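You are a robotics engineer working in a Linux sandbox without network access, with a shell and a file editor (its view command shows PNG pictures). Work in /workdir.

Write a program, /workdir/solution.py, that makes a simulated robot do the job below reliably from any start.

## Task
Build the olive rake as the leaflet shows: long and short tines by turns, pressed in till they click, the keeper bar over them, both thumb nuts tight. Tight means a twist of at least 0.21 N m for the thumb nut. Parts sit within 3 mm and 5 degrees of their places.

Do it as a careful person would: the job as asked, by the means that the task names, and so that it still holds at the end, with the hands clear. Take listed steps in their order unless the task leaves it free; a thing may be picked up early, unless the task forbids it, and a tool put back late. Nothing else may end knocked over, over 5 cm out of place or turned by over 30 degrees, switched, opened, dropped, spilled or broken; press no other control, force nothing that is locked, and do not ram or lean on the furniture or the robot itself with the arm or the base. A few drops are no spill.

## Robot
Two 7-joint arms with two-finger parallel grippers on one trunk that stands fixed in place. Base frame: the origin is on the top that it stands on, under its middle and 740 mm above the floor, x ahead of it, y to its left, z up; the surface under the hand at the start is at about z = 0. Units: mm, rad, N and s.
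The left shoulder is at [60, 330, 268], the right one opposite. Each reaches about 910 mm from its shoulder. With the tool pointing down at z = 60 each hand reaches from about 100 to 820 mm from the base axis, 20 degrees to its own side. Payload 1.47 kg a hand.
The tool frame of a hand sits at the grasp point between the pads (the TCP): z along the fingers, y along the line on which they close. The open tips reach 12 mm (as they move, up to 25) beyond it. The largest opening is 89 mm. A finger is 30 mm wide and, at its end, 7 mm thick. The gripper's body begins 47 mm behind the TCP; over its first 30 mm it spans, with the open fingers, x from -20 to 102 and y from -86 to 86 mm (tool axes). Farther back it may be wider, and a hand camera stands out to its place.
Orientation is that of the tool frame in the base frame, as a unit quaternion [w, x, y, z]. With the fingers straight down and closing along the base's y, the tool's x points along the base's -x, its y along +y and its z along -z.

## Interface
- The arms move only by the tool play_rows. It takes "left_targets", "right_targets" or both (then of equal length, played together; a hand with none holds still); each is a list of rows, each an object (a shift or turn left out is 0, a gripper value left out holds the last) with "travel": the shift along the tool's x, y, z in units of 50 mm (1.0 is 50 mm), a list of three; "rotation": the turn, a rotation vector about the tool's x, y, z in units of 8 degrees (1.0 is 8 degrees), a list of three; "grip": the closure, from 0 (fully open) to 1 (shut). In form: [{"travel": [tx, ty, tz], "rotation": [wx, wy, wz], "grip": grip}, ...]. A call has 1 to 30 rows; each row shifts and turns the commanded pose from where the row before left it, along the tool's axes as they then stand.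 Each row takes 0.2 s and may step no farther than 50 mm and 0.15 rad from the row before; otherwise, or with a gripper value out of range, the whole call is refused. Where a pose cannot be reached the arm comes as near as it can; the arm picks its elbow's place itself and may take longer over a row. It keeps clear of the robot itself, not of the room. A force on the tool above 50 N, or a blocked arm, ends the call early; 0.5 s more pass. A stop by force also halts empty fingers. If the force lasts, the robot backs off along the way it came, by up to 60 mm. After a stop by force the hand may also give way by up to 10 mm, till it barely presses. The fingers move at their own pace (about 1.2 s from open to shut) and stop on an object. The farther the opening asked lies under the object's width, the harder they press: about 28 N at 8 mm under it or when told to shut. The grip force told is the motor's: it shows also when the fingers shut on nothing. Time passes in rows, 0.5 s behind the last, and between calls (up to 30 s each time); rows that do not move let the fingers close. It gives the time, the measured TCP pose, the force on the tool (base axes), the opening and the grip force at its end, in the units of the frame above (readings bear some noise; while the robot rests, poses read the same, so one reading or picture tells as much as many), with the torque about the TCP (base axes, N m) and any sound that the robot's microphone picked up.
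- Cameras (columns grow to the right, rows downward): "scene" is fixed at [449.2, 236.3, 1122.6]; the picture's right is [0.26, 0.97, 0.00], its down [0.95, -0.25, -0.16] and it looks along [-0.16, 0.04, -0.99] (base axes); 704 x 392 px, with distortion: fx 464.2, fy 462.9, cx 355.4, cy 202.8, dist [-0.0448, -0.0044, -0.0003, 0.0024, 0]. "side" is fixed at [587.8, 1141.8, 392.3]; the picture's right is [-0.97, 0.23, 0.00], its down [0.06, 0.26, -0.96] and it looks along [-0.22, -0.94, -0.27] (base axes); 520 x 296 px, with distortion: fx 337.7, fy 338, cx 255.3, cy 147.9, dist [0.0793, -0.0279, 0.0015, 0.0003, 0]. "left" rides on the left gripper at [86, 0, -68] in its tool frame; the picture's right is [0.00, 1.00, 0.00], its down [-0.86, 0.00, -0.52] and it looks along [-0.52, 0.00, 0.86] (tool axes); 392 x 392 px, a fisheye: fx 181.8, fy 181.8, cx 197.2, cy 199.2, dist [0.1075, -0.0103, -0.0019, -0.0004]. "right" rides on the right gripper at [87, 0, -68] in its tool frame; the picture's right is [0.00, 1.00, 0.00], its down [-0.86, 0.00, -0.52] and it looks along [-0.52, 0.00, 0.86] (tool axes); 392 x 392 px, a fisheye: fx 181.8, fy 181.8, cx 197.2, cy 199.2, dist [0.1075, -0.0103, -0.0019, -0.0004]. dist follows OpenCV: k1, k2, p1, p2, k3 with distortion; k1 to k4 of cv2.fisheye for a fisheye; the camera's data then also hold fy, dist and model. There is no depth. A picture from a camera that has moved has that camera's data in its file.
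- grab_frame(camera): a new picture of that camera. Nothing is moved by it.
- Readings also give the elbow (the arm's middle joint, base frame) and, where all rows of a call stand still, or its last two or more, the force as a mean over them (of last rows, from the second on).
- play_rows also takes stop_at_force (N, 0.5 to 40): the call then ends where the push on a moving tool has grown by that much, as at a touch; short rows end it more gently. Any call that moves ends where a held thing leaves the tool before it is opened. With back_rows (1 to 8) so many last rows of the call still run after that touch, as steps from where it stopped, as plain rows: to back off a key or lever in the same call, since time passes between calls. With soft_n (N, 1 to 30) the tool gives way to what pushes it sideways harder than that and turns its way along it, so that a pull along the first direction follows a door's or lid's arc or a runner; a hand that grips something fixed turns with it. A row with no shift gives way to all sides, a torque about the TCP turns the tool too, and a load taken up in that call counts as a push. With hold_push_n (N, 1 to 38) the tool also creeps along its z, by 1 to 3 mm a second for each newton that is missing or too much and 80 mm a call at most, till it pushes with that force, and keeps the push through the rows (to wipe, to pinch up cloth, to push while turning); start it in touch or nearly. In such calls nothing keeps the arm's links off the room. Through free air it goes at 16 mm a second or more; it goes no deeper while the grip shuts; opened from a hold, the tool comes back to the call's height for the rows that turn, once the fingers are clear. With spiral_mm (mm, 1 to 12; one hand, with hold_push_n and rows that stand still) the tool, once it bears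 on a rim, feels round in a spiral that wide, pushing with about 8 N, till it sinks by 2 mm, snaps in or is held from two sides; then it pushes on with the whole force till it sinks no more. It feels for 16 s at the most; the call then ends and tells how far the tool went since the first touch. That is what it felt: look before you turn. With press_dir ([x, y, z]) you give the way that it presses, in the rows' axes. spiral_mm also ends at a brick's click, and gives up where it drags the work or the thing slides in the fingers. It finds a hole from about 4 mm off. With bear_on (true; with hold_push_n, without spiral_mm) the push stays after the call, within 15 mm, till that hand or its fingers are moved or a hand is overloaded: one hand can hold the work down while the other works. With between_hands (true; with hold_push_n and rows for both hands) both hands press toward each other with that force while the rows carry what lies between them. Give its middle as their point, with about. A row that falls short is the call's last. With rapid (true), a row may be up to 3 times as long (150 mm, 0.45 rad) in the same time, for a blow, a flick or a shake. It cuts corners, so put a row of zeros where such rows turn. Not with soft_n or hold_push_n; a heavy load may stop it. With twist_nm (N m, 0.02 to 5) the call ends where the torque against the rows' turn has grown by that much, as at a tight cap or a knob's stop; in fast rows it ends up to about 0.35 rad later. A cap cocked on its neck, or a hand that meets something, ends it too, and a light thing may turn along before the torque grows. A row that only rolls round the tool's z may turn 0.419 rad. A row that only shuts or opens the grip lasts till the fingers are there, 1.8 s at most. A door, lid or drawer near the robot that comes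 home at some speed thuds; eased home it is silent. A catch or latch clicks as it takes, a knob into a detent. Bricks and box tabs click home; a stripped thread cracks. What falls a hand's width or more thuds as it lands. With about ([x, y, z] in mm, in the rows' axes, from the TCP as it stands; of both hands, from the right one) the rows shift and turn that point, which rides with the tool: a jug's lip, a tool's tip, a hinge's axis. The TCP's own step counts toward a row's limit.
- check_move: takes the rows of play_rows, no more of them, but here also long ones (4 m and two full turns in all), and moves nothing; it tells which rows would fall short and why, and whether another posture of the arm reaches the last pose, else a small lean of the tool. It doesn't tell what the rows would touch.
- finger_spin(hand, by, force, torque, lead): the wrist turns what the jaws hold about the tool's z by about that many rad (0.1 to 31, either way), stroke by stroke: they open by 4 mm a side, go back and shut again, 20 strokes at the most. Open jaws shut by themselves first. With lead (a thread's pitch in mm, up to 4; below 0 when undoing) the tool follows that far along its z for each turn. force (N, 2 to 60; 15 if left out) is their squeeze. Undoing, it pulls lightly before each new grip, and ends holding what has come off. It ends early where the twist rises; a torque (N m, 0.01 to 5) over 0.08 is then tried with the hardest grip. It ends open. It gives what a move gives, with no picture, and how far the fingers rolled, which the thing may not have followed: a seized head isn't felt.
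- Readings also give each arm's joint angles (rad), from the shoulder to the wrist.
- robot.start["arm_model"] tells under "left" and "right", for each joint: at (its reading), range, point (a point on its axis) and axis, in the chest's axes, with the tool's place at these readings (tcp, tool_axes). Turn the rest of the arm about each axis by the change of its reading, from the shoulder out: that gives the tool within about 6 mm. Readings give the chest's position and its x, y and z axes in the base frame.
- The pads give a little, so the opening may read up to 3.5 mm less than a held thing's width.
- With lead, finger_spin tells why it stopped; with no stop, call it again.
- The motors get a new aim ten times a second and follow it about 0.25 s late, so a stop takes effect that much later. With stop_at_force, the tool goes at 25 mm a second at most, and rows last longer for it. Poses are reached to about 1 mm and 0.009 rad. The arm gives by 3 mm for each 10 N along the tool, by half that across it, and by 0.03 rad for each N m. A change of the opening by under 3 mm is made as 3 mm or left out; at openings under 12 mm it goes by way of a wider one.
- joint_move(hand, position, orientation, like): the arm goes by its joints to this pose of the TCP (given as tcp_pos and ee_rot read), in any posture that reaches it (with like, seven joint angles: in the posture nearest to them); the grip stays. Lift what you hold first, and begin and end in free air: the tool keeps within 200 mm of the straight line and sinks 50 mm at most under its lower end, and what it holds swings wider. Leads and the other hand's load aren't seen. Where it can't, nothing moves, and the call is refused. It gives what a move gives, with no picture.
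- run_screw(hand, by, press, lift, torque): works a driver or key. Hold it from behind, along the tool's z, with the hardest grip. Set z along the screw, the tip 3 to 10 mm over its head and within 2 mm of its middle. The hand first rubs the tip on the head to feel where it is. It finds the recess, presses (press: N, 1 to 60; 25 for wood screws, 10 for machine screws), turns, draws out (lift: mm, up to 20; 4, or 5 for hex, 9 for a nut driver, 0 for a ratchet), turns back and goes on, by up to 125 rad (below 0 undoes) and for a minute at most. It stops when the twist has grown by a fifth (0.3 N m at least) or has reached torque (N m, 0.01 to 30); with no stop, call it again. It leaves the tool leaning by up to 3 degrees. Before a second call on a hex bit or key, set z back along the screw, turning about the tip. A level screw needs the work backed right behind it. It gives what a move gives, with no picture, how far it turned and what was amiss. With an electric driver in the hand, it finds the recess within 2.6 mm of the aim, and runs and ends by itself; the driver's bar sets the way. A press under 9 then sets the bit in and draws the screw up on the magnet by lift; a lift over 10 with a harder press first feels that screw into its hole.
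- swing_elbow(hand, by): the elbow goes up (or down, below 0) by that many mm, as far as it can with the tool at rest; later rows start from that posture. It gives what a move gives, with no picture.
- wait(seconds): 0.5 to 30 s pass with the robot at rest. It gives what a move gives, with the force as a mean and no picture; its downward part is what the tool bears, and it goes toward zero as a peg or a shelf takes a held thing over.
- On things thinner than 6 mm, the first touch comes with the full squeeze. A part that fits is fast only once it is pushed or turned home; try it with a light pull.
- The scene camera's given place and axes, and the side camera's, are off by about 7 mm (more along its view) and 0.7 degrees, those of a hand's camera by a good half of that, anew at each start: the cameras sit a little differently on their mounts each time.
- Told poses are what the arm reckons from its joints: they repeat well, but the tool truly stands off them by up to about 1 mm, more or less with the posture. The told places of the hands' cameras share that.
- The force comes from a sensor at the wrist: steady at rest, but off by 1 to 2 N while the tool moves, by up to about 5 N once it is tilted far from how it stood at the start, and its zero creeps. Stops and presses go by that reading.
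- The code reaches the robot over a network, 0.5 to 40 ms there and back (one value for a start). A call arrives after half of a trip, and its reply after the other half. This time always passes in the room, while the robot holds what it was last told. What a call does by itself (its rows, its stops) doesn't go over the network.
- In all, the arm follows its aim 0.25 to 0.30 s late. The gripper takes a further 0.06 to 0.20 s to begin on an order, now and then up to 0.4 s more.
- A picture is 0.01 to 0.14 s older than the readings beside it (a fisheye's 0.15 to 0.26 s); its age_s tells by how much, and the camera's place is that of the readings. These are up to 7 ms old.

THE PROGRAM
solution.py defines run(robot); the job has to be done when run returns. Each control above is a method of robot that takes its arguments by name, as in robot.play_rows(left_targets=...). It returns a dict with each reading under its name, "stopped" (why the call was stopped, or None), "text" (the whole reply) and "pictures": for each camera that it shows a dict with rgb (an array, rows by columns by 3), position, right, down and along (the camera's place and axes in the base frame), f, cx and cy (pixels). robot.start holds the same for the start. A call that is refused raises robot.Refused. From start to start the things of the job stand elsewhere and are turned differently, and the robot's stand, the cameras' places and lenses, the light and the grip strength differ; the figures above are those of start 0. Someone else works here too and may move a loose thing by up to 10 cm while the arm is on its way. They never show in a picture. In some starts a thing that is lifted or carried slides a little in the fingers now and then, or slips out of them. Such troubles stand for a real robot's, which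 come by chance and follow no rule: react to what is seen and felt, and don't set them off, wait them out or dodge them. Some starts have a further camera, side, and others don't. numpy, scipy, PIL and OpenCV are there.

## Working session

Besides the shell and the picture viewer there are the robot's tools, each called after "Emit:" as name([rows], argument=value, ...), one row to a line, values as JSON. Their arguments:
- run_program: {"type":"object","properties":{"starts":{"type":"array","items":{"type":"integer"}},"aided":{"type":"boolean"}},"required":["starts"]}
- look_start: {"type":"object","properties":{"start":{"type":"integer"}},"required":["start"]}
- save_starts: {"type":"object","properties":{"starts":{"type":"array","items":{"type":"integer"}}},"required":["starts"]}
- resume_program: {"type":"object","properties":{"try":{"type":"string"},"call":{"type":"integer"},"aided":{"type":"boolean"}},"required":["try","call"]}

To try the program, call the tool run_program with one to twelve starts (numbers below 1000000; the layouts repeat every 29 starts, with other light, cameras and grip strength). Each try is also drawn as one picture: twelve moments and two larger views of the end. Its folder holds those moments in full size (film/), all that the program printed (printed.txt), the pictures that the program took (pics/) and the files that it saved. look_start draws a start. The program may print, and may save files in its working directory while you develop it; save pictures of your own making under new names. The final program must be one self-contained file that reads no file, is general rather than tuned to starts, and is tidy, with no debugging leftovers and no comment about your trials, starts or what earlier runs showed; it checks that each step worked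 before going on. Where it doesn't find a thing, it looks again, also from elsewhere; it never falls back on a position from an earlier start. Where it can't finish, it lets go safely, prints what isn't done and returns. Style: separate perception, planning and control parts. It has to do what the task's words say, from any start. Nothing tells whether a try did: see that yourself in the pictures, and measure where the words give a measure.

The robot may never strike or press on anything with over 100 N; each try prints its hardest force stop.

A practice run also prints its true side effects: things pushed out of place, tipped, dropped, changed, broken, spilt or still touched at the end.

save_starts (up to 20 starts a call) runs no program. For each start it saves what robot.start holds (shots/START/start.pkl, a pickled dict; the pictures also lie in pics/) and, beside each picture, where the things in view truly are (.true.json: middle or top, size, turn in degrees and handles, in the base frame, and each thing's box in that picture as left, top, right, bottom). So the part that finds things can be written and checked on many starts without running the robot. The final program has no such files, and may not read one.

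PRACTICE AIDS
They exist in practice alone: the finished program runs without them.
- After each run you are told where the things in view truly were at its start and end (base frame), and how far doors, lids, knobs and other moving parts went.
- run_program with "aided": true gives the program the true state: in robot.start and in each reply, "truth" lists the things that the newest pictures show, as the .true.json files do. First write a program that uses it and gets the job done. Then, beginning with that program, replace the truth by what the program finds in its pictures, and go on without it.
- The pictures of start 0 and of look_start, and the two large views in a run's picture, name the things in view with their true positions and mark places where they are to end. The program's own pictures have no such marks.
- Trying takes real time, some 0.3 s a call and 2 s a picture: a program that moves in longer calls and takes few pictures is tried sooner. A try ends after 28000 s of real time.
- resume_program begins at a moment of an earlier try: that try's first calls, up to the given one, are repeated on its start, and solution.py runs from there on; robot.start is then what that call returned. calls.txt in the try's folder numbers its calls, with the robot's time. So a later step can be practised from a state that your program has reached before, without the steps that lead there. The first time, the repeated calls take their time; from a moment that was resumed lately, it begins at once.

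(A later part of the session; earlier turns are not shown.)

```bash
cd /workdir && cat src/a_base.py src/b_view.py
```

```text
"""Builds the olive rake: long tines, short tines, keeper bar, two thumb nuts.

The file has four parts: geometry, perception (pictures to places), planning (places to
poses and paths) and control (the robot's moves and the steps of the job).
Lengths are in mm, angles in rad, forces in N, twists in N m.
"""
import contextlib
import itertools
from dataclasses import dataclass

import cv2
import numpy as np
from scipy.optimize import least_squares
from scipy.spatial.transform import Rotation

# The kit. Places along the head are counted from its middle, heights from the table.
HEAD_LENGTH, HEAD_WIDTH = 340.0, 32.0
SOCKET_Z, SOCKET_RADIUS = 118.0, 6.2
SOCKETS = 22.0 * np.arange(-5, 6)
STUDS, STUD_TOP = (-152.0, 152.0), 160.0
RACK_Z, RACK_PITCH = 30.0, 34.0
SHANK, COLLAR, COLLAR_RADIUS = 18.0, 10.0, 7.0
BAR_LENGTH, BAR_WIDTH, BAR_HEIGHT, BAR_SEAT = 340.0, 32.0, 12.0, 130.0
BAR_EXTENT = (-BAR_LENGTH / 2, BAR_LENGTH / 2), (-BAR_WIDTH / 2, BAR_WIDTH / 2), (0.0, BAR_HEIGHT)
NUT_RADIUS, NUT_HEIGHT, NUT_LEAD = 15.0, 16.0, 1.25
NUT_BORE, NUT_LEAD_IN, NUT_TIGHT = 4.0, 10.0, 0.21
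HUB_RADIUS, HUB_HEIGHT = 8.5, 5.0
PLATE_Z = 12.0


@dataclass(frozen=True)
class TineKind:
    name: str
    length: float
    grip: float        # where the TCP holds it, from its foot
    sockets: tuple

    def radius(self, along):
        body = np.interp(along, [SHANK + COLLAR, self.length], [4.5, 3.0])
        return np.where((along > SHANK) & (along < SHANK + COLLAR), COLLAR_RADIUS, body)

    @property
    def outline(self):
        return np.outer(np.linspace(0.0, self.length, 12), UP)


LONG = TineKind("long", 153.0, 148.0, tuple(SOCKETS[0::2]))
SHORT = TineKind("short", 113.0, 118.0, tuple(SOCKETS[1::2]))
TINE_TOP = SOCKET_Z - SHANK + LONG.length
LEAFLET_STRIPS = np.arange(-405, 406, 90)

UP = np.array([0.0, 0.0, 1.0])
HANDS = ("left", "right")

NUT_MIDDLE = UP * (HUB_HEIGHT + NUT_HEIGHT) / 2
NUT_OUTLINE = np.array([(radius * np.cos(angle), radius * np.sin(angle), z)
                        for radius, z in [(HUB_RADIUS, 0.0), (NUT_RADIUS, HUB_HEIGHT), (NUT_RADIUS, NUT_HEIGHT)]
                        for angle in np.arange(16) * np.pi / 8])


# ======================================================================================
# Geometry
# ======================================================================================

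def vec(*values):
    return np.array(values, float)


def norm(v):
    return np.linalg.norm(v, axis=-1)


def wrap(angle):
    return (angle + np.pi) % (2 * np.pi) - np.pi


def heading(angle):
    return vec(np.cos(angle), np.sin(angle), 0.0)


def bearing(v):
    return np.arctan2(v[..., 1], v[..., 0])


def at_height(point, z):
    return vec(point[0], point[1], z)


def turn(rotation_vector):
    return Rotation.from_rotvec(rotation_vector).as_matrix()


def turn_vector(matrix):
    return Rotation.from_matrix(matrix).as_rotvec()


def pointing_down(yaw, tilt=0.0):
    """Tool axes with the camera's side toward yaw; a tilt above 0 raises the camera."""
    side = heading(yaw)
    return np.column_stack([side, np.cross(-UP, side), -UP]) @ turn([0.0, tilt, 0.0])


@dataclass
class Pose:
    """A frame: its origin and its axes (columns) in the base frame."""
    p: np.ndarray
    R: np.ndarray

    @staticmethod
    def level(point, yaw):
        return Pose(np.array(point, float), turn(UP * yaw))

    @staticmethod
    def placing(local, point, R):
        """The frame with axes R that has its own point `local` at `point`."""
        return Pose(point - R @ local, R)

    @property
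    def yaw(self):
        return bearing(self.R[:, 0])

    def to_base(self, local):
        return self.p + np.asarray(local, float) @ self.R.T

    def to_local(self, point):
        return (np.asarray(point, float) - self.p) @ self.R

    def within(self, frame):
        """This frame in another frame's axes."""
        return Pose(frame.to_local(self.p), frame.R.T @ self.R)

    def carrying(self, part):
        """Where a part is, whose frame is given in this frame's axes."""
        return Pose(self.to_base(part.p), self.R @ part.R)

    def carrier(self, part):
        """Where the carrier of a part stands, when the part is at this frame."""
        return Pose.placing(part.p, self.p, self.R @ part.R.T)

    def shifted(self, shift):
        return Pose(self.p + shift, self.R)

    def raised(self, by):
        return self.shifted(UP * by)

    def gap(self, other):
        """Distance and angle to another frame."""
        return norm(other.p - self.p), norm(turn_vector(self.R.T @ other.R))


# ======================================================================================
# Perception
# ======================================================================================

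class View:
    """A picture with its camera's model. `mount` corrects the camera's told place and axes."""

    def __init__(self, picture, mount=np.zeros(6)):
        self.picture = picture
        self.rgb = picture["rgb"]
        told = np.array([picture["right"], picture["down"], picture["along"]], float)
        self.position = np.array(picture["position"]) + mount[:3] @ told
        self.axes = turn(mount[3:]) @ told
        self.focal = vec(picture["f"], picture.get("fy", picture["f"]))
        self.centre = vec(picture["cx"], picture["cy"])
        self.dist = list(picture.get("dist", [])) + [0.0] * 5
        self.fisheye = picture.get("model") == "fisheye"
        self.usable = np.full(self.rgb.shape[:2], 0 if self.fisheye else 255, np.uint8)
        if self.fisheye:
            middle = tuple(int(c) for c in self.centre)
            cv2.circle(self.usable, middle, int(1.17 * self.focal[0]), 255, -1)

    def project(self, points):
        x, y, z = np.moveaxis((points - self.position) @ self.axes.T, -1, 0)
        k = self.dist
        if self.fisheye:
            radius = np.hypot(x, y) + 1e-9
            angle = np.minimum(np.arctan2(radius, z), 1.6)
            scale = angle * np.polyval([k[3], k[2], k[1], k[0], 1.0], angle ** 2) / radius
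            flat = x * scale, y * scale
        else:
            depth = np.maximum(z, 0.6 * np.hypot(x, y) + 1e-9)
            a, b = x / depth, y / depth
            r2 = a * a + b * b
            scale = np.polyval([k[4], k[1], k[0], 1.0], r2)
            flat = (a * scale + 2 * k[2] * a * b + k[3] * (r2 + 2 * a * a),
                    b * scale + 2 * k[3] * a * b + k[2] * (r2 + 2 * b * b))
        return np.stack(flat, -1) * self.focal + self.centre

    def sample(self, image, points):
        """The image's values at rows of points in space, and which of these the view shows."""
        pixels = self.project(points).astype(np.float32).reshape(-1, points.shape[-2], 2)
        values = cv2.remap(image, pixels, None, cv2.INTER_LINEAR)
        seen = cv2.remap(self.usable, pixels, None, cv2.INTER_NEAREST) > 0
        return values.reshape(points.shape[:-1]), seen.reshape(points.shape[:-1])

    def shows(self, point):
        col, row = np.round(self.project(point)).astype(int)
        rows, cols = self.usable.shape
        return 0 <= row < rows and 0 <= col < cols and self.usable[row, col] > 0

    def hide(self, points):
        """Leaves out the part of the picture that the hull of these points covers."""
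        sights = points - self.position
        ahead = points[sights @ self.axes[2] > 0.3 * norm(sights)]
        if len(ahead):
            pixels = np.clip(self.project(ahead), -2000, 3000).astype(np.int32)
            cv2.fillConvexPoly(self.usable, cv2.convexHull(pixels), 0)

    def typical(self, image, percent):
        """The value under which so many percent of the picture's usable part lie."""
        return np.percentile(image[self.usable > 0] if self.usable.any() else image, percent)


class Patch:
    """A view laid out on the x-y plane of a frame: columns run along x, rows along y."""

    def __init__(self, view, frame, half_x, half_y, step):
        self.frame, self.step = frame, step
        self.xs = step * np.arange(-int(half_x / step), int(half_x / step) + 1)
        self.ys = step * np.arange(-int(half_y / step), int(half_y / step) + 1)
        x, y = np.meshgrid(self.xs, self.ys)
        self.pixels = view.project(frame.to_base(np.stack([x, y, 0 * x], -1))).astype(np.float32)
        self.rgb = np.maximum(cv2.remap(view.rgb.astype(np.float32), self.pixels, None,
                                        cv2.INTER_CUBIC), 0.0)
        self.seen = cv2.remap(view.usable, self.pixels, None, cv2.INTER_NEAREST) > 0

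    def smooth(self, image, sigma):
        return cv2.GaussianBlur(image.astype(np.float32), (0, 0), sigma / self.step)

    def sample(self, image, x, y):
        """The image's values at places in the frame, for arrays of one shape."""
        x, y = np.broadcast_arrays(x, y)
        cols = ((x - self.xs[0]) / self.step).astype(np.float32).reshape(-1, x.shape[-1])
        rows = ((y - self.ys[0]) / self.step).astype(np.float32).reshape(-1, x.shape[-1])
        image = image.astype(np.float32)
        parts = [cv2.remap(image, cols[i:i + 30000], rows[i:i + 30000], cv2.INTER_LINEAR)
                 for i in range(0, len(cols), 30000)]
        return np.concatenate(parts).reshape(x.shape)

    def kernel(self, reach, shape):
        """An averaging kernel over the places (x, y) for which shape(x, y) holds."""
        count = int(reach / self.step) + 1
        span = self.step * np.arange(-count, count + 1)
        weights = shape(*np.meshgrid(span, span)).astype(np.float32)
        return weights / weights.sum()

    def mean(self, image, kernel):
        return cv2.filter2D(image.astype(np.float32), -1, kernel, borderType=cv2.BORDER_CONSTANT)

    def ring_mean(self, image, inner, outer):
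        return self.mean(image, self.kernel(
            outer, lambda x, y: (np.hypot(x, y) >= inner) & (np.hypot(x, y) <= outer)))

    def point(self, row, col):
        return self.frame.to_base([self.xs[col], self.ys[row], 0.0])


def ramp(value, low, high):
    return np.clip((value - low) / (high - low), 0.0, 1.0)


def greenness(rgb):
    red, green, blue = np.moveaxis(rgb, -1, 0)
    return ramp((green - np.maximum(red, blue)) / (green + 15.0), 0.04, 0.16)


def best_strip(patch, evidence, length, width, rim, yaws):
    """The strip with most evidence on it and least around it: its frame and that lead."""
    best = (None, -np.inf)
    for yaw in yaws:
        def inside(x, y, margin=0.0):
            along = x * np.cos(yaw) + y * np.sin(yaw)
            across = y * np.cos(yaw) - x * np.sin(yaw)
            return (abs(along) <= length / 2 + margin) & (abs(across) <= width / 2 + margin)
        reach = length / 2 + width + rim
        kernel = (patch.kernel(reach, inside)
                  - patch.kernel(reach, lambda x, y: inside(x, y, rim) & ~inside(x, y, rim / 3)))
        score = patch.mean(evidence, kernel)
        row, col = np.unravel_index(np.argmax(score), score.shape)
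        if score[row, col] > best[1]:
            best = (Pose.level(patch.point(row, col), patch.frame.yaw + yaw), score[row, col])
    return best


def find_head(views):
    """The head's rough frame (x along it, y away from the robot), or None."""
    found = []
    for view in views:
        patch = Patch(view, Pose.level([350.0, 0.0, SOCKET_Z], 0.0), 500, 700, 5.0)
        green = greenness(patch.smooth(patch.rgb, 3.0)) * patch.seen
        found.append(best_strip(patch, green, HEAD_LENGTH, HEAD_WIDTH, 45.0,
                                np.radians(np.arange(0, 180, 2.5))))
    frame, score = max(found, key=lambda item: item[1])
    if score < 0.4:
        return None
    facing_away = frame.R[:, 1] @ frame.p > 0
    return Pose.level(at_height(frame.p, 0.0), frame.yaw + (0.0 if facing_away else np.pi))


def fit_circle(patch, image, x, y, radius, reach):
    """The middle of the circle near (x, y) across which the image rises most evenly."""
    angles = np.linspace(0, 2 * np.pi, 36, endpoint=False)
    span = np.linspace(-reach, reach, 25)
    xs, ys = np.meshgrid(x + span, y + span)

    def ring(r):
        return patch.sample(image, xs[..., None] + r * np.cos(angles),
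                            ys[..., None] + r * np.sin(angles))
    rise = ring(radius + 0.7) - ring(radius - 0.7)
    score = np.tanh(rise / (np.percentile(abs(rise), 75) + 1e-6)).mean(-1)
    weights = np.maximum(score - 0.93 * score.max(), 0.0) + 1e-12
    return np.average(xs, weights=weights), np.average(ys, weights=weights), score.max()


def find_sockets(view, head, slack):
    """The pixels of the head's sockets by their numbers. The frame may be off by `slack`."""
    patch = Patch(view, head.raised(SOCKET_Z), 135 + slack, 25 + 1.5 * slack, 0.5)
    rgb = patch.smooth(patch.rgb, 0.5)
    level = np.log(rgb[..., 1] + 8.0)
    around = patch.ring_mean(greenness(rgb) * patch.seen, 8.0, 10.5)
    dip = patch.ring_mean(level, 8.0, 10.5) - patch.ring_mean(level, 0.0, 5.5)
    hole = ramp(dip, 0.0, 0.8) * ramp(around, 0.6, 0.9)
    shifts = np.arange(-slack, slack + 0.1, 1.0)
    dx, dy, slope, scale = (grid.ravel() for grid in np.meshgrid(
        shifts, shifts, np.linspace(-1, 1, 15) * slack / 300, np.linspace(0.94, 1.06, 9)))
    xs = dx[:, None] + scale[:, None] * SOCKETS
    ys = dy[:, None] + slope[:, None] * SOCKETS
    scores = patch.sample(hole, xs, ys)
    best = np.argmax(scores.sum(1))
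    found = {}
    for number in np.flatnonzero(scores[best] > 0.25):
        x, y, fit = fit_circle(patch, level, xs[best, number], ys[best, number],
                               SOCKET_RADIUS * scale[best], 2.5)
        if fit > 0.55:
            found[number] = view.project(patch.frame.to_base([x, y, 0.0]))
    return found


def fit_head_and_mount(sightings, head):
    """The head's frame and the camera's mount error that explain the sockets seen.

    Each sighting is a picture with its find_sockets result. Also gives the misfit in pixels.
    """
    spread = vec(4.0, 4.0, 6.0, 0.008, 0.008, 0.008)

    def unpack(values):
        return Pose.level(head.p + vec(*values[:2], 0.0), head.yaw + values[2] / 200), values[3:] * spread

    def misfits(values):
        frame, mount = unpack(values)
        return np.concatenate([
            (View(picture, mount).project(frame.to_base([[SOCKETS[n], 0.0, SOCKET_Z] for n in found]))
             - np.array(list(found.values()))).ravel() for picture, found in sightings])

    fit = least_squares(lambda values: np.r_[misfits(values), 0.6 * values[3:]], np.zeros(9),
                        loss="soft_l1", f_scale=0.7)
    return *unpack(fit.x), float(np.sqrt(np.mean(misfits(fit.x) ** 2)))
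```

```bash
cd /workdir && cat src/e_plan.py
```

```text
# ======================================================================================
# Planning
# ======================================================================================

TRANSIT_Z = 320.0      # the hand passes over everything on the table at this height
CARRY_Z = 45.0         # a part is carried this low as far as it can be
HOVER = 45.0           # the hand waits this far behind a hold, for a last look
CLOSE = 7.0            # the hand feels its way where it passes by something as close as this
FEELING_STEP = 3.0     # a row so short makes even a blow on something rigid harmless
ELBOW_DRIFT = 110.0    # the elbow may stray this far from its top place
TINE_OPENING, NUT_OPENING, BAR_OPENING = 22.0, 42.0, 50.0
CAMERA = vec(87.0, 0.0, -68.0)
TABLE_TILTS = np.radians([-28.0, 60.0])     # how far the hand can tilt at the table

# The idle arm's joints. Stowed, its bulky shoulder housing is turned away from the middle.
STANDBY = vec(0.44, 0.0, 0.0, 1.57, 0.0, 1.57, 0.0)
STOWED = vec(-2.0, 0.15, 2.44, 1.6, 0.1, 1.65, 0.0)


class Kinematics:
    """One arm's joints, for many poses at once."""

    def __init__(self, model, chest):
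        self.zero = np.array(model["at"])
        self.limits = np.array(model["range"])
        self.points = chest.to_base(model["point"])
        self.axes = np.array(model["axis"]) @ chest.R.T
        self.axes /= norm(self.axes)[:, None]
        tool_axes = Rotation.from_matrix(np.array(model["tool_axes"]).T).as_matrix()
        self.tool = Pose(chest.to_base(model["tcp"]), chest.R @ tool_axes)
        self.shoulder = self.points[0]
        self.sense = np.sign(self.axes[0, 2])

    def forward(self, joints):
        """TCP places, tool axes, and a point on and the direction of each joint's axis."""
        R, shift = np.tile(np.eye(3), (len(joints), 1, 1)), np.zeros((len(joints), 3))
        points, axes = [], []
        for i, (point, axis) in enumerate(zip(self.points, self.axes)):
            points.append(R @ point + shift)
            axes.append(R @ axis)
            R = R @ turn((joints[:, i, None] - self.zero[i]) * axis)
            shift = points[-1] - R @ point
        return R @ self.tool.p + shift, R @ self.tool.R, np.stack(points, 1), np.stack(axes, 1)

    def pose_at(self, joints):
        places, tool_axes, _, _ = self.forward(joints[None])
        return Pose(places[0], tool_axes[0])

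    def solve(self, poses):
        """Elbow-up joint angles for the poses, and which of them are in reach."""
        p, R = np.array([pose.p for pose in poses]), np.array([pose.R for pose in poses])
        joints = np.tile([0.0, 0.0, 0.0, 1.4, 0.0, 1.4, 0.0], (len(poses), 1))
        joints[:, 0] = self.sense * bearing(p - 250 * R[:, :, 2] - self.shoulder)
        joints[:, 6] = -self.sense * np.array([self.split(pose)[1] for pose in poses])
        for _ in range(30):
            joints, error = self.improve(joints, p, R, vec(1, 1, 0, 1, 1, 1, 1))
            if error.max() < 1e-3:
                break
        margin = vec(0.12, 0.08, 0.1, 0.05, 0.12, 0.08, 0.12)
        within = (joints > self.limits[:, 0] + margin) & (joints < self.limits[:, 1] - margin)
        return joints, (error < 3e-3) & within.all(1) & (joints[:, 3] > 0.5)

    def improve(self, joints, p, R, free):
        """The joints after the least step of the free ones toward the poses, and the errors before it."""
        tcp, tool_axes, points, axes = self.forward(joints)
        error = np.hstack([(p - tcp) / 300, turn_vector(R @ tool_axes.transpose(0, 2, 1))])
        J = np.concatenate([np.cross(axes, tcp[:, None] - points) / 300, axes], 2) * free[:, None]
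        step = (J @ np.linalg.solve(J.transpose(0, 2, 1) @ J + 1e-4 * np.eye(6), error[..., None]))[..., 0]
        return joints + step / np.maximum(1.0, abs(step).max(1, keepdims=True) / 0.4), abs(error).max(1)

    def elbow_drift(self, joints, poses):
        """How far the elbow strays or twists from its top place, as the robot moves its joints least."""
        track = [joints[None]]
        for pose in poses:
            for _ in range(2):
                track.append(self.improve(track[-1], pose.p, pose.R, np.ones(7))[0])
        angles = np.vstack(track[2::2])
        elbows = [self.forward(posture)[2][:, 3] for posture in (angles, self.solve(poses)[0])]
        return np.maximum(norm(elbows[0] - elbows[1]), 130.0 * abs(angles[:, 2]))

    def links(self, joints):
        """Spheres around the arm from the shoulder to the wrist: middles and radii."""
        _, _, points, axes = self.forward(joints)
        shoulder, upper, elbow, wrist, flange = (points[:, i] for i in (1, 2, 3, 5, 6))
        middles = [shoulder + self.sense * out * axes[:, 1] for out in (-10, 65)]
        middles += [shoulder + t * (upper - shoulder) for t in (0.35, 0.7, 1.0)]
        middles += [elbow + side * 45 * axes[:, 3] for side in (-1, 1)]
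        middles += [elbow + t * (wrist - elbow) for t in (0.25, 0.5, 0.75)]
        middles += [wrist + side * 45 * axes[:, 5] for side in (-1, 1)]
        middles += [flange, (flange + wrist) / 2]
        return np.stack(middles, 1), vec(*[55] * 5, *[50] * 5, *[45] * 4)

    def split(self, pose):
        """The tool's lean (a rotation vector in its own axes) and its roll from the arm's plane."""
        relative = turn(-UP * bearing(pose.p - self.shoulder)) @ pose.R
        axis = np.cross(-UP, relative[:, 2])
        lean = axis / (norm(axis) + 1e-12) * np.arctan2(norm(axis), -relative[2, 2])
        return lean @ relative, bearing(turn(-lean) @ relative[:, 0])

    def join(self, point, lean, roll):
        return Pose(point, pointing_down(bearing(point - self.shoulder) + roll) @ turn(lean))

    def sweep(self, start, goal, start_roll=None):
        """Poses a row apart from start to goal, round the shoulder and within the wrist's range."""
        (lean0, roll0), (lean1, roll1) = self.split(start), self.split(goal)
        if start_roll is not None:
            roll0 = start_roll + wrap(roll0 - start_roll)
        offsets = [(pose.p - self.shoulder) * vec(1, 1, 0) for pose in (start, goal)]
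        (radius0, radius1), (angle0, angle1) = norm(offsets), bearing(np.array(offsets))
        line = offsets[0] + np.linspace(0, 1, 30)[:, None] * (offsets[1] - offsets[0])
        straight = norm(line).min() > min(radius0, radius1, 280.0) - 1.0

        def pose_at(t):
            point = start.p + t * (goal.p - start.p)
            if not straight:
                outward = heading(angle0 + t * (angle1 - angle0))
                point = at_height(self.shoulder + (radius0 + t * (radius1 - radius0)) * outward,
                                  point[2])
            return self.join(point, lean0 + t * (lean1 - lean0), roll0 + t * (roll1 - roll0))

        count = 1
        while True:
            poses = [pose_at(t) for t in np.linspace(0, 1, count + 1)]
            stride = max(max(a.gap(b)[0] / 45, a.gap(b)[1] / 0.135) for a, b in zip(poses, poses[1:]))
            if stride <= 1 and count >= abs(roll1 - roll0) / 0.3:
                return poses[1:]
            count = max(count + 1, int(count * stride))


def straight_line(start, goal, step=45.0, angle=0.135):
    distance, rotation = start.gap(goal)
    count = int(max(1, np.ceil(distance / step), np.ceil(rotation / angle)))
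    spin = turn_vector(start.R.T @ goal.R)
    return [Pose(start.p + t * (goal.p - start.p), start.R @ turn(t * spin))
            for t in np.arange(1, count + 1) / count]


def through(corners):
    """Straight lines from corner to corner."""
    return [pose for a, b in zip(corners, corners[1:]) if a.gap(b)[0] > 0.1 for pose in straight_line(a, b)]


def eased(start, poses):
    """The same path in rows of half the length."""
    halves = [Pose((a.p + b.p) / 2, a.R @ turn(turn_vector(a.R.T @ b.R) / 2))
              for a, b in zip([start] + poses, poses)]
    return [pose for pair in zip(halves, poses) for pose in pair]


def tip_reach(width):
    """How far the fingertips reach beyond the TCP at this opening."""
    return np.sqrt(55.0 ** 2 - ((width - 18.0) / 2) ** 2) - 29.9


def box_points(xs, ys, zs, spacing=22.0):
    spans = [np.linspace(low, high, int(abs(high - low) / spacing) + 2) for low, high in (xs, ys, zs)]
    return np.array(list(itertools.product(*spans)))


def hand_parts(width):
    """Points that fill the hand's parts, in tool axes: fingers and their links, body, camera."""
    half, tip = width / 2, tip_reach(width)
    swing = np.arcsin((width - 18.0) / 110.0) + 0.51
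    knuckle = vec(7.0, 35.0 + 55.0 * np.sin(swing), -91.0 + 55.0 * np.cos(swing))
    finger = np.vstack([box_points((-15, 15), (half, half + 7), (tip, tip), 16.0),
                        box_points((-15, 15), (half, half + 13), (tip - 45, tip - 13), 17.0)])
    link = np.vstack([np.linspace(vec(16.0, half + 17, tip - 44), knuckle, 5),
                      np.linspace(knuckle, vec(7.0, 47.0, -88.0), 5)])
    link = np.vstack([link, link * vec(-1, 1, 1)])
    return [part * vec(1, side, 1) for side in (-1, 1) for part in (finger, link)] + [
        np.vstack([box_points((-26, 26), (-48, 48), (-88, -52), 27.0),
                   box_points((-36, 36), (-48, 48), (-170, -110), 37.0)]),
        box_points((-60, -36), (-16, 16), (-120, -82), 25.0),
        np.vstack([box_points((68, 104), (-22, 22), (-105, -52), 27.0),
                   box_points((40, 70), (-12, 12), (-130, -100), 31.0)])]


class Box:
    def __init__(self, frame, xs, ys, zs):
        low, high = np.sort([xs, ys, zs]).T
        self.frame, self.half = Pose(frame.to_base((low + high) / 2), frame.R), (high - low) / 2

    def distance(self, points):
        beyond = abs(self.frame.to_local(points)) - self.half
        return norm(np.maximum(beyond, 0.0)) + np.minimum(beyond.max(-1), 0.0)

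    def outline(self):
        """Clouds of points that cover it piece by piece."""
        return [self.frame.to_base(box_points(*np.outer(self.half + 4.0, [-1, 1]), 60.0))]


class Rod:
    def __init__(self, start, end, radius):
        self.start, self.span, self.radius = np.array(start, float), np.subtract(end, start), radius

    def distance(self, points):
        offsets = points - self.start
        along = np.clip(offsets @ self.span / (self.span @ self.span + 1e-9), 0.0, 1.0)
        return norm(offsets - along[..., None] * self.span) - self.radius

    def outline(self):
        ball = box_points((-1, 1), (-1, 1), (-1, 1), 1.0)
        ball = (self.radius + 4.0) * ball / np.maximum(norm(ball), 0.1)[:, None]
        ends = self.start + np.outer(np.linspace(0, 1, int(norm(self.span) / 60) + 2), self.span)
        return [np.vstack([a + ball, b + ball]) for a, b in zip(ends, ends[1:])]


class Drum:
    """An upright cylinder on the table."""

    def __init__(self, foot, radius, height):
        self.foot, self.size = foot, vec(radius, height)

    def distance(self, points):
        offsets = points - self.foot
        beyond = np.stack([norm(offsets[..., :2]), offsets[..., 2]], -1) - self.size
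        return norm(np.maximum(beyond, 0.0)) + np.minimum(beyond.max(-1), 0.0)


def robot_body(shoulders):
    """The robot's fixed parts: its camera mast and the arms' pedestals."""
    base = Pose.level([0, 0, 0], 0.0)
    body = {"mast foot": Rod([0, 0, -20], [0, 0, 10], 52.0),
            "mast neck": Rod([0, 0, 40], [0, 0, 70], 40.0),
            "mast plate": Box(base, (-115, 68), (-30, 30), (88, 112)),
            "mast": Rod([0, 0, 110], [-200, 0, 830], 22.0)}
    for hand, shoulder in shoulders.items():
        body[hand + " flange"] = Drum(at_height(shoulder, 0.0), 64.0, 10.0)
        body[hand + " pedestal"] = Rod(at_height(shoulder, 0.0), shoulder, 50.0)
    return body


def surroundings(head):
    """The head in its jig, and the wall behind it."""
    things = {"head": Box(head, (-170, 170), (-16, 16), (80, BAR_SEAT)),
              "head's neck": Box(head, (-116, 116), (-16, 16), (0, 80)),
              "jig plate": Box(head, (-150, 150), (-45, 45), (0, PLATE_Z)),
              "jig ring": Drum(head.p, 28.0, 30.0),
              "wall": Box(head, (-1500, 1500), (450, 900), (0, 1500))}
    for u in STUDS:
        things[f"jig post {u}"] = Box(head, np.sign(u) * vec(115, 141), (-28, 28), (0, 110))
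        things[f"stud {u}"] = Rod(head.to_base([u, 0, BAR_SEAT]), head.to_base([u, 0, STUD_TOP - 4]), 4.0)
    return things


def leaflet_room(head, fronts):
    """The room behind the bare table that the leaning leaflet may take up, strip by strip."""
    leaning = head.R @ turn([-0.35, 0.0, 0.0])
    return {f"leaflet {u}": Box(Pose(head.to_base([u, front, 0]), leaning), (-45, 45), (0, 400), (0, 290))
            for u, front in zip(LEAFLET_STRIPS, fronts)}


@dataclass
class Mover:
    """An arm with what it carries (points in tool axes) among the things it has to avoid."""
    kinematics: Kinematics
    hand: str
    shape: np.ndarray
    obstacles: dict

    def clearance(self, poses):
        """The least gap to any obstacle at each pose; -inf where it is out of reach."""
        joints, reached = self.kinematics.solve(poses)
        points = np.array([pose.to_base(self.shape) for pose in poses])
        links, radii = self.kinematics.links(joints)
        # The links' spheres are generous, and the robot has the last word on its own body.
        radii = radii - 15.0
        gap = (links[..., 2] - radii).min(1)
        gap = np.minimum(gap, norm(points[:, :, None] - links[:, None, :5]).min((1, 2)) - 55.0)
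        for name, thing in self.obstacles.items():
            gap = np.minimum(gap, thing.distance(points).min(1))
            if name not in (self.hand + " flange", self.hand + " pedestal"):
                gap = np.minimum(gap, (thing.distance(links[:, 2:]) - radii[2:]).min(1))
        above_table = points[..., 2].min(1) > 0.0
        return np.where(reached & above_table, gap, -np.inf)

    def least_gap(self, poses):
        return self.clearance(poses[:1] + eased(poses[0], poses[1:])).min()

    def is_clear(self, poses, margin):
        return self.least_gap(poses) >= margin

    def paced(self, start, route):
        """The route in stretches, as (close, poses). The nearer it passes by anything, the slower."""
        corners, rows = [start] + eased(start, route), []
        gaps = self.clearance(corners)
        for a, b, gap in zip(corners, corners[1:], np.minimum(gaps[:-1], gaps[1:])):
            step = np.interp(gap, [CLOSE, 3 * CLOSE], [FEELING_STEP, 25.0])
            rows += [(gap < CLOSE, pose) for pose in straight_line(a, b, step, step / 200.0)]
        return [(close, [pose for _, pose in stretch])
                for close, stretch in itertools.groupby(rows, lambda row: row[0])]

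    def ways_up(self, pose, height, margin):
        """Poses at transit height, the plainest first, that have a clear way to `pose`."""
        lean, roll = self.kinematics.split(pose)
        outward = heading(bearing(pose.p - self.kinematics.shoulder))
        sideways = np.cross(UP, outward)
        for z in dict.fromkeys([max(height, pose.p[2]), height, height + 80]):
            for out, side in [(0, 0), (70, 0), (-70, 0), (0, 80), (0, -80), (150, 0), (-150, 0),
                              (90, 120), (90, -120), (-90, 120), (-90, -120), (-240, 0)]:
                point = at_height(pose.p + out * outward + side * sideways, z)
                for kept in ((1.0, 0.0) if norm(lean) > 0.05 else (1.0,)):
                    via = self.kinematics.join(point, kept * lean, roll)
                    if self.is_clear(self.kinematics.sweep(pose, via), margin):
                        yield via

    def routes(self, start, start_roll, goal, height):
        """Clear paths from start to goal, as lists of poses, the plainest first."""
        sweep = self.kinematics.sweep
        margin = min(15.0, self.clearance([goal])[0] - 2.0)
        start_gap = self.clearance([start])[0]
        if not np.isfinite(margin):
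            return
        if np.isfinite(start_gap):
            margin = min(margin, start_gap - 2.0)
        direct = sweep(start, goal, start_roll)
        skip = 0 if np.isfinite(start_gap) else 2
        if self.is_clear(direct[skip:] + [goal], margin):
            yield direct
        exits = list(itertools.islice(self.ways_up(start, height, margin), 3)) or [start.raised(40)]
        entries = list(itertools.islice(self.ways_up(goal, height, margin), 4))
        ways = [[exit_, entry] for entry in entries for exit_ in exits]
        ways += [[exit_, hub, entry] for exit_, entry in ways[:2] for hub in self.hubs(exit_, entry)]
        narrow = []
        for way in ways:
            across = sweep(way[0], way[1], start_roll) + (sweep(*way[1:]) if way[2:] else [])
            gap = self.least_gap(across[skip:] + way[-1:])
            route = sweep(start, way[0]) + across + sweep(way[-1], goal)
            if gap >= margin:
                yield route
            elif gap > 6.0:
                narrow.append((gap, route))
        yield from (route for _, route in sorted(narrow, key=lambda item: -item[0]))

    def hubs(self, start, goal):
        """Poses by way of which the hand may get round something tall."""
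        shoulder = self.kinematics.shoulder
        first, last = bearing(np.array([start.p, goal.p]) - shoulder)
        return [self.kinematics.join(at_height(shoulder + radius * heading(first + t * (last - first)),
                                               max(start.p[2], goal.p[2])), np.zeros(3), roll)
                for radius, roll, t in itertools.product((250, 420), (0.0, 1.5, -1.5), (0.5, 0.1, 0.9))]

    def low_routes(self, start, start_roll, goal, head):
        """Clear paths to a goal by the head that stay low till they are beside it."""
        margin = min(12.0, self.clearance([start, goal]).min() - 2.0)
        (from_u, _, _), (u, n, _) = head.to_local([start.p, goal.p])
        lowest = goal.to_base(self.shape)[:, 2].min()
        lanes = [(0, -100), (0, -80), (70, -80), (90, -20), (0, -125)] if margin > 0.0 else []
        heights = [CARRY_Z, 2 * CARRY_Z]
        if start.to_base(self.shape)[:, 2].min() < CARRY_Z - 10.0:
            heights.insert(0, CARRY_Z / 2)
        for height, (out, lane) in itertools.product(heights, lanes):
            beside = goal.shifted(head.R @ vec(out * np.sign(u), lane - n, 0.0))
            low, lane_u = beside.raised(height - lowest), u + out * np.sign(u)
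            if self.clearance([low, beside]).min() < margin:
                continue
            for wide, via_u in itertools.product((0, -70), (lane_u, 190.0 * np.sign(from_u), from_u, 0.0)):
                via = low.shifted(head.R @ vec(via_u - lane_u, wide, 0.0))
                path = self.kinematics.sweep(start, via, start_roll) + through([via, low, beside, goal])
                if self.is_clear(path, margin):
                    yield path


def viewing_poses(target, distance, yaws, slant):
    """Poses in which the hand's camera sees the target past the fingers, as (cost, pose)."""
    poses = []
    for yaw, tilt, aside in itertools.product(yaws, (0.0, -0.35, 0.35), (0.0, -0.5, 0.5)):
        sight = vec(-np.sin(slant), aside, np.cos(slant))
        pose = Pose.placing(CAMERA + distance * sight / norm(sight), target, pointing_down(yaw, tilt))
        poses.append((600 * abs(tilt) + 600 * abs(aside), pose))
    return poses


def tap_offsets(count):
    """Places round an aim at which to feel for a hole, more of them along x than across."""
    grid = [(2.4 * (i + j % 2 / 2), 2.1 * j) for i in range(-6, 6) for j in range(-3, 4)]
    return np.array(sorted(grid, key=lambda offset: np.hypot(offset[0], 1.5 * offset[1]))[:count])


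def backed_off(pose, by):
    return pose.shifted(-by * pose.R[:, 2])


def fingertip_height(pose, width):
    return pose.to_base(np.vstack(hand_parts(width)[:4]))[:, 2].min()


def resting(point, R, local, width, height):
    """The hand with its point `local` over `point` and its lowest fingertip at `height`."""
    pose = Pose.placing(local, point, R)
    return pose.raised(height - fingertip_height(pose, width))


def righting_tilt(up):
    """The tilt, as near as the table allows, at which this way in tool axes points up; and the rest."""
    wanted, middle = np.arctan2(up[0], -up[2]) * (abs(up[1]) < 0.9), TABLE_TILTS.mean()
    tilt = middle + np.clip(wrap(wanted - middle), *TABLE_TILTS - middle)
    return tilt, np.arccos(np.clip(pointing_down(0.0, tilt)[2] @ up, -1.0, 1.0))


def nut_holds(nut, shoulder, stud):
    """Ways to take a nut, as (cost, pose). A nut that lies wrong is taken so as to be turned."""
    middle, axis = nut.to_base(NUT_MIDDLE), nut.R[:, 2]
    outward, floor = bearing(middle - shoulder), nut.to_base(NUT_OUTLINE)[:, 2].min()
    roll_at_stud = wrap(stud.yaw - bearing(stud.p - shoulder))
    if abs(axis[2]) > 0.9:
        yaws = outward + np.radians(np.arange(-165, 166, 15))
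    else:
        yaws = bearing(axis) + np.radians([0, 180, -8, 8, 172, 188, 90, -90])
    holds = []
    for tilt, yaw, aside in itertools.product((0, -14, 14, -27, 30, 45, 60), yaws, (0.0, -9.0, 9.0)):
        R = pointing_down(yaw, np.radians(tilt))
        pad = vec(aside - np.clip(0.4 * tilt, -8, 8), 0.0, 20.0)
        if abs(pad[0]) > 10.0:
            continue
        height = floor + (1.5 if axis[2] < 0.9 else 3.0 if tilt else 5.5)
        cost = 35 * bool(tilt or aside) + 0.3 * abs(tilt) + abs(aside)
        cost += 7 * abs(wrap(yaw - outward) - roll_at_stud)
        cost += 120 * righting_tilt(axis @ R)[1]
        holds.append((cost, resting(middle, R, pad, 2 * NUT_RADIUS, height)))
    return holds


def bar_holds(bar, offsets, tilts):
    """Ways to take the bar by its sides, so far from its middle, as (cost, pose)."""
    holds = []
    for end, offset, tilt in itertools.product((0.0, np.pi), offsets, tilts):
        R = pointing_down(bar.yaw + end, np.radians(tilt))
        pad = vec(0.0, 0.0, tip_reach(BAR_WIDTH))
        cost = 0.5 * abs(tilt - tilts[0]) + 0.1 * abs(offset - offsets[0])
        holds.append((cost, resting(bar.p + offset * heading(bar.yaw + end), R, pad, BAR_WIDTH, 1.5)))
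    return holds


def tine_in_tool(along, slant, end, depth=8.0):
    """A tine's frame in tool axes, when the fingers lie across it and slant toward its foot."""
    R = turn([0.0, np.pi / 2 + np.radians(slant), 0.0]) @ turn(UP * end)
    hand = Pose.placing(UP * (tip_reach(TINE_OPENING) - depth), UP * along, R)
    return Pose.level([0, 0, 0], 0.0).within(hand)


def tine_holds(tine, along, slant, end):
    """Ways to take a fallen tine with this grip, as (cost, pose)."""
    holds = []
    for depth in (8.0, 4.0, 1.0) if slant < 45 else (8.0,):
        held = tine_in_tool(along, slant, end, depth)
        for spin in np.radians(np.arange(0, 360, 12)):
            pose = Pose(tine.p, tine.R @ turn(UP * spin)).carrier(held)
            if pose.R[2, 2] > -0.6:
                continue
            pose = pose.raised(max(0.0, 0.3 - fingertip_height(pose, TINE_OPENING)))
            x, _, z = pose.to_local(tine.to_base(np.outer(along + np.arange(-20, 16), UP))).T
            if np.sum((abs(x) < 15.0) & (z < tip_reach(TINE_OPENING))) >= 5:
                holds.append((abs(pose.R[2, :2]) @ (12.0, 60.0) + 2 * (8.0 - depth), pose))
    return holds


def squared(held):
    """A held tine's frame, drawn into the plane midway between the pads."""
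    axis = held.R[:, 2] * vec(1, 0, 1)
    return Pose(held.p * vec(1, 0, 1), turn([0.0, np.arctan2(axis[0], axis[2]), 0.0]))


def standing_poses(held, feet):
    """The hand's poses that have the held tine upright at one of the feet, as (foot, pose)."""
    return [(foot, Pose.level(foot, yaw).carrier(held))
            for foot in feet for yaw in np.arange(24) * np.pi / 12]
```

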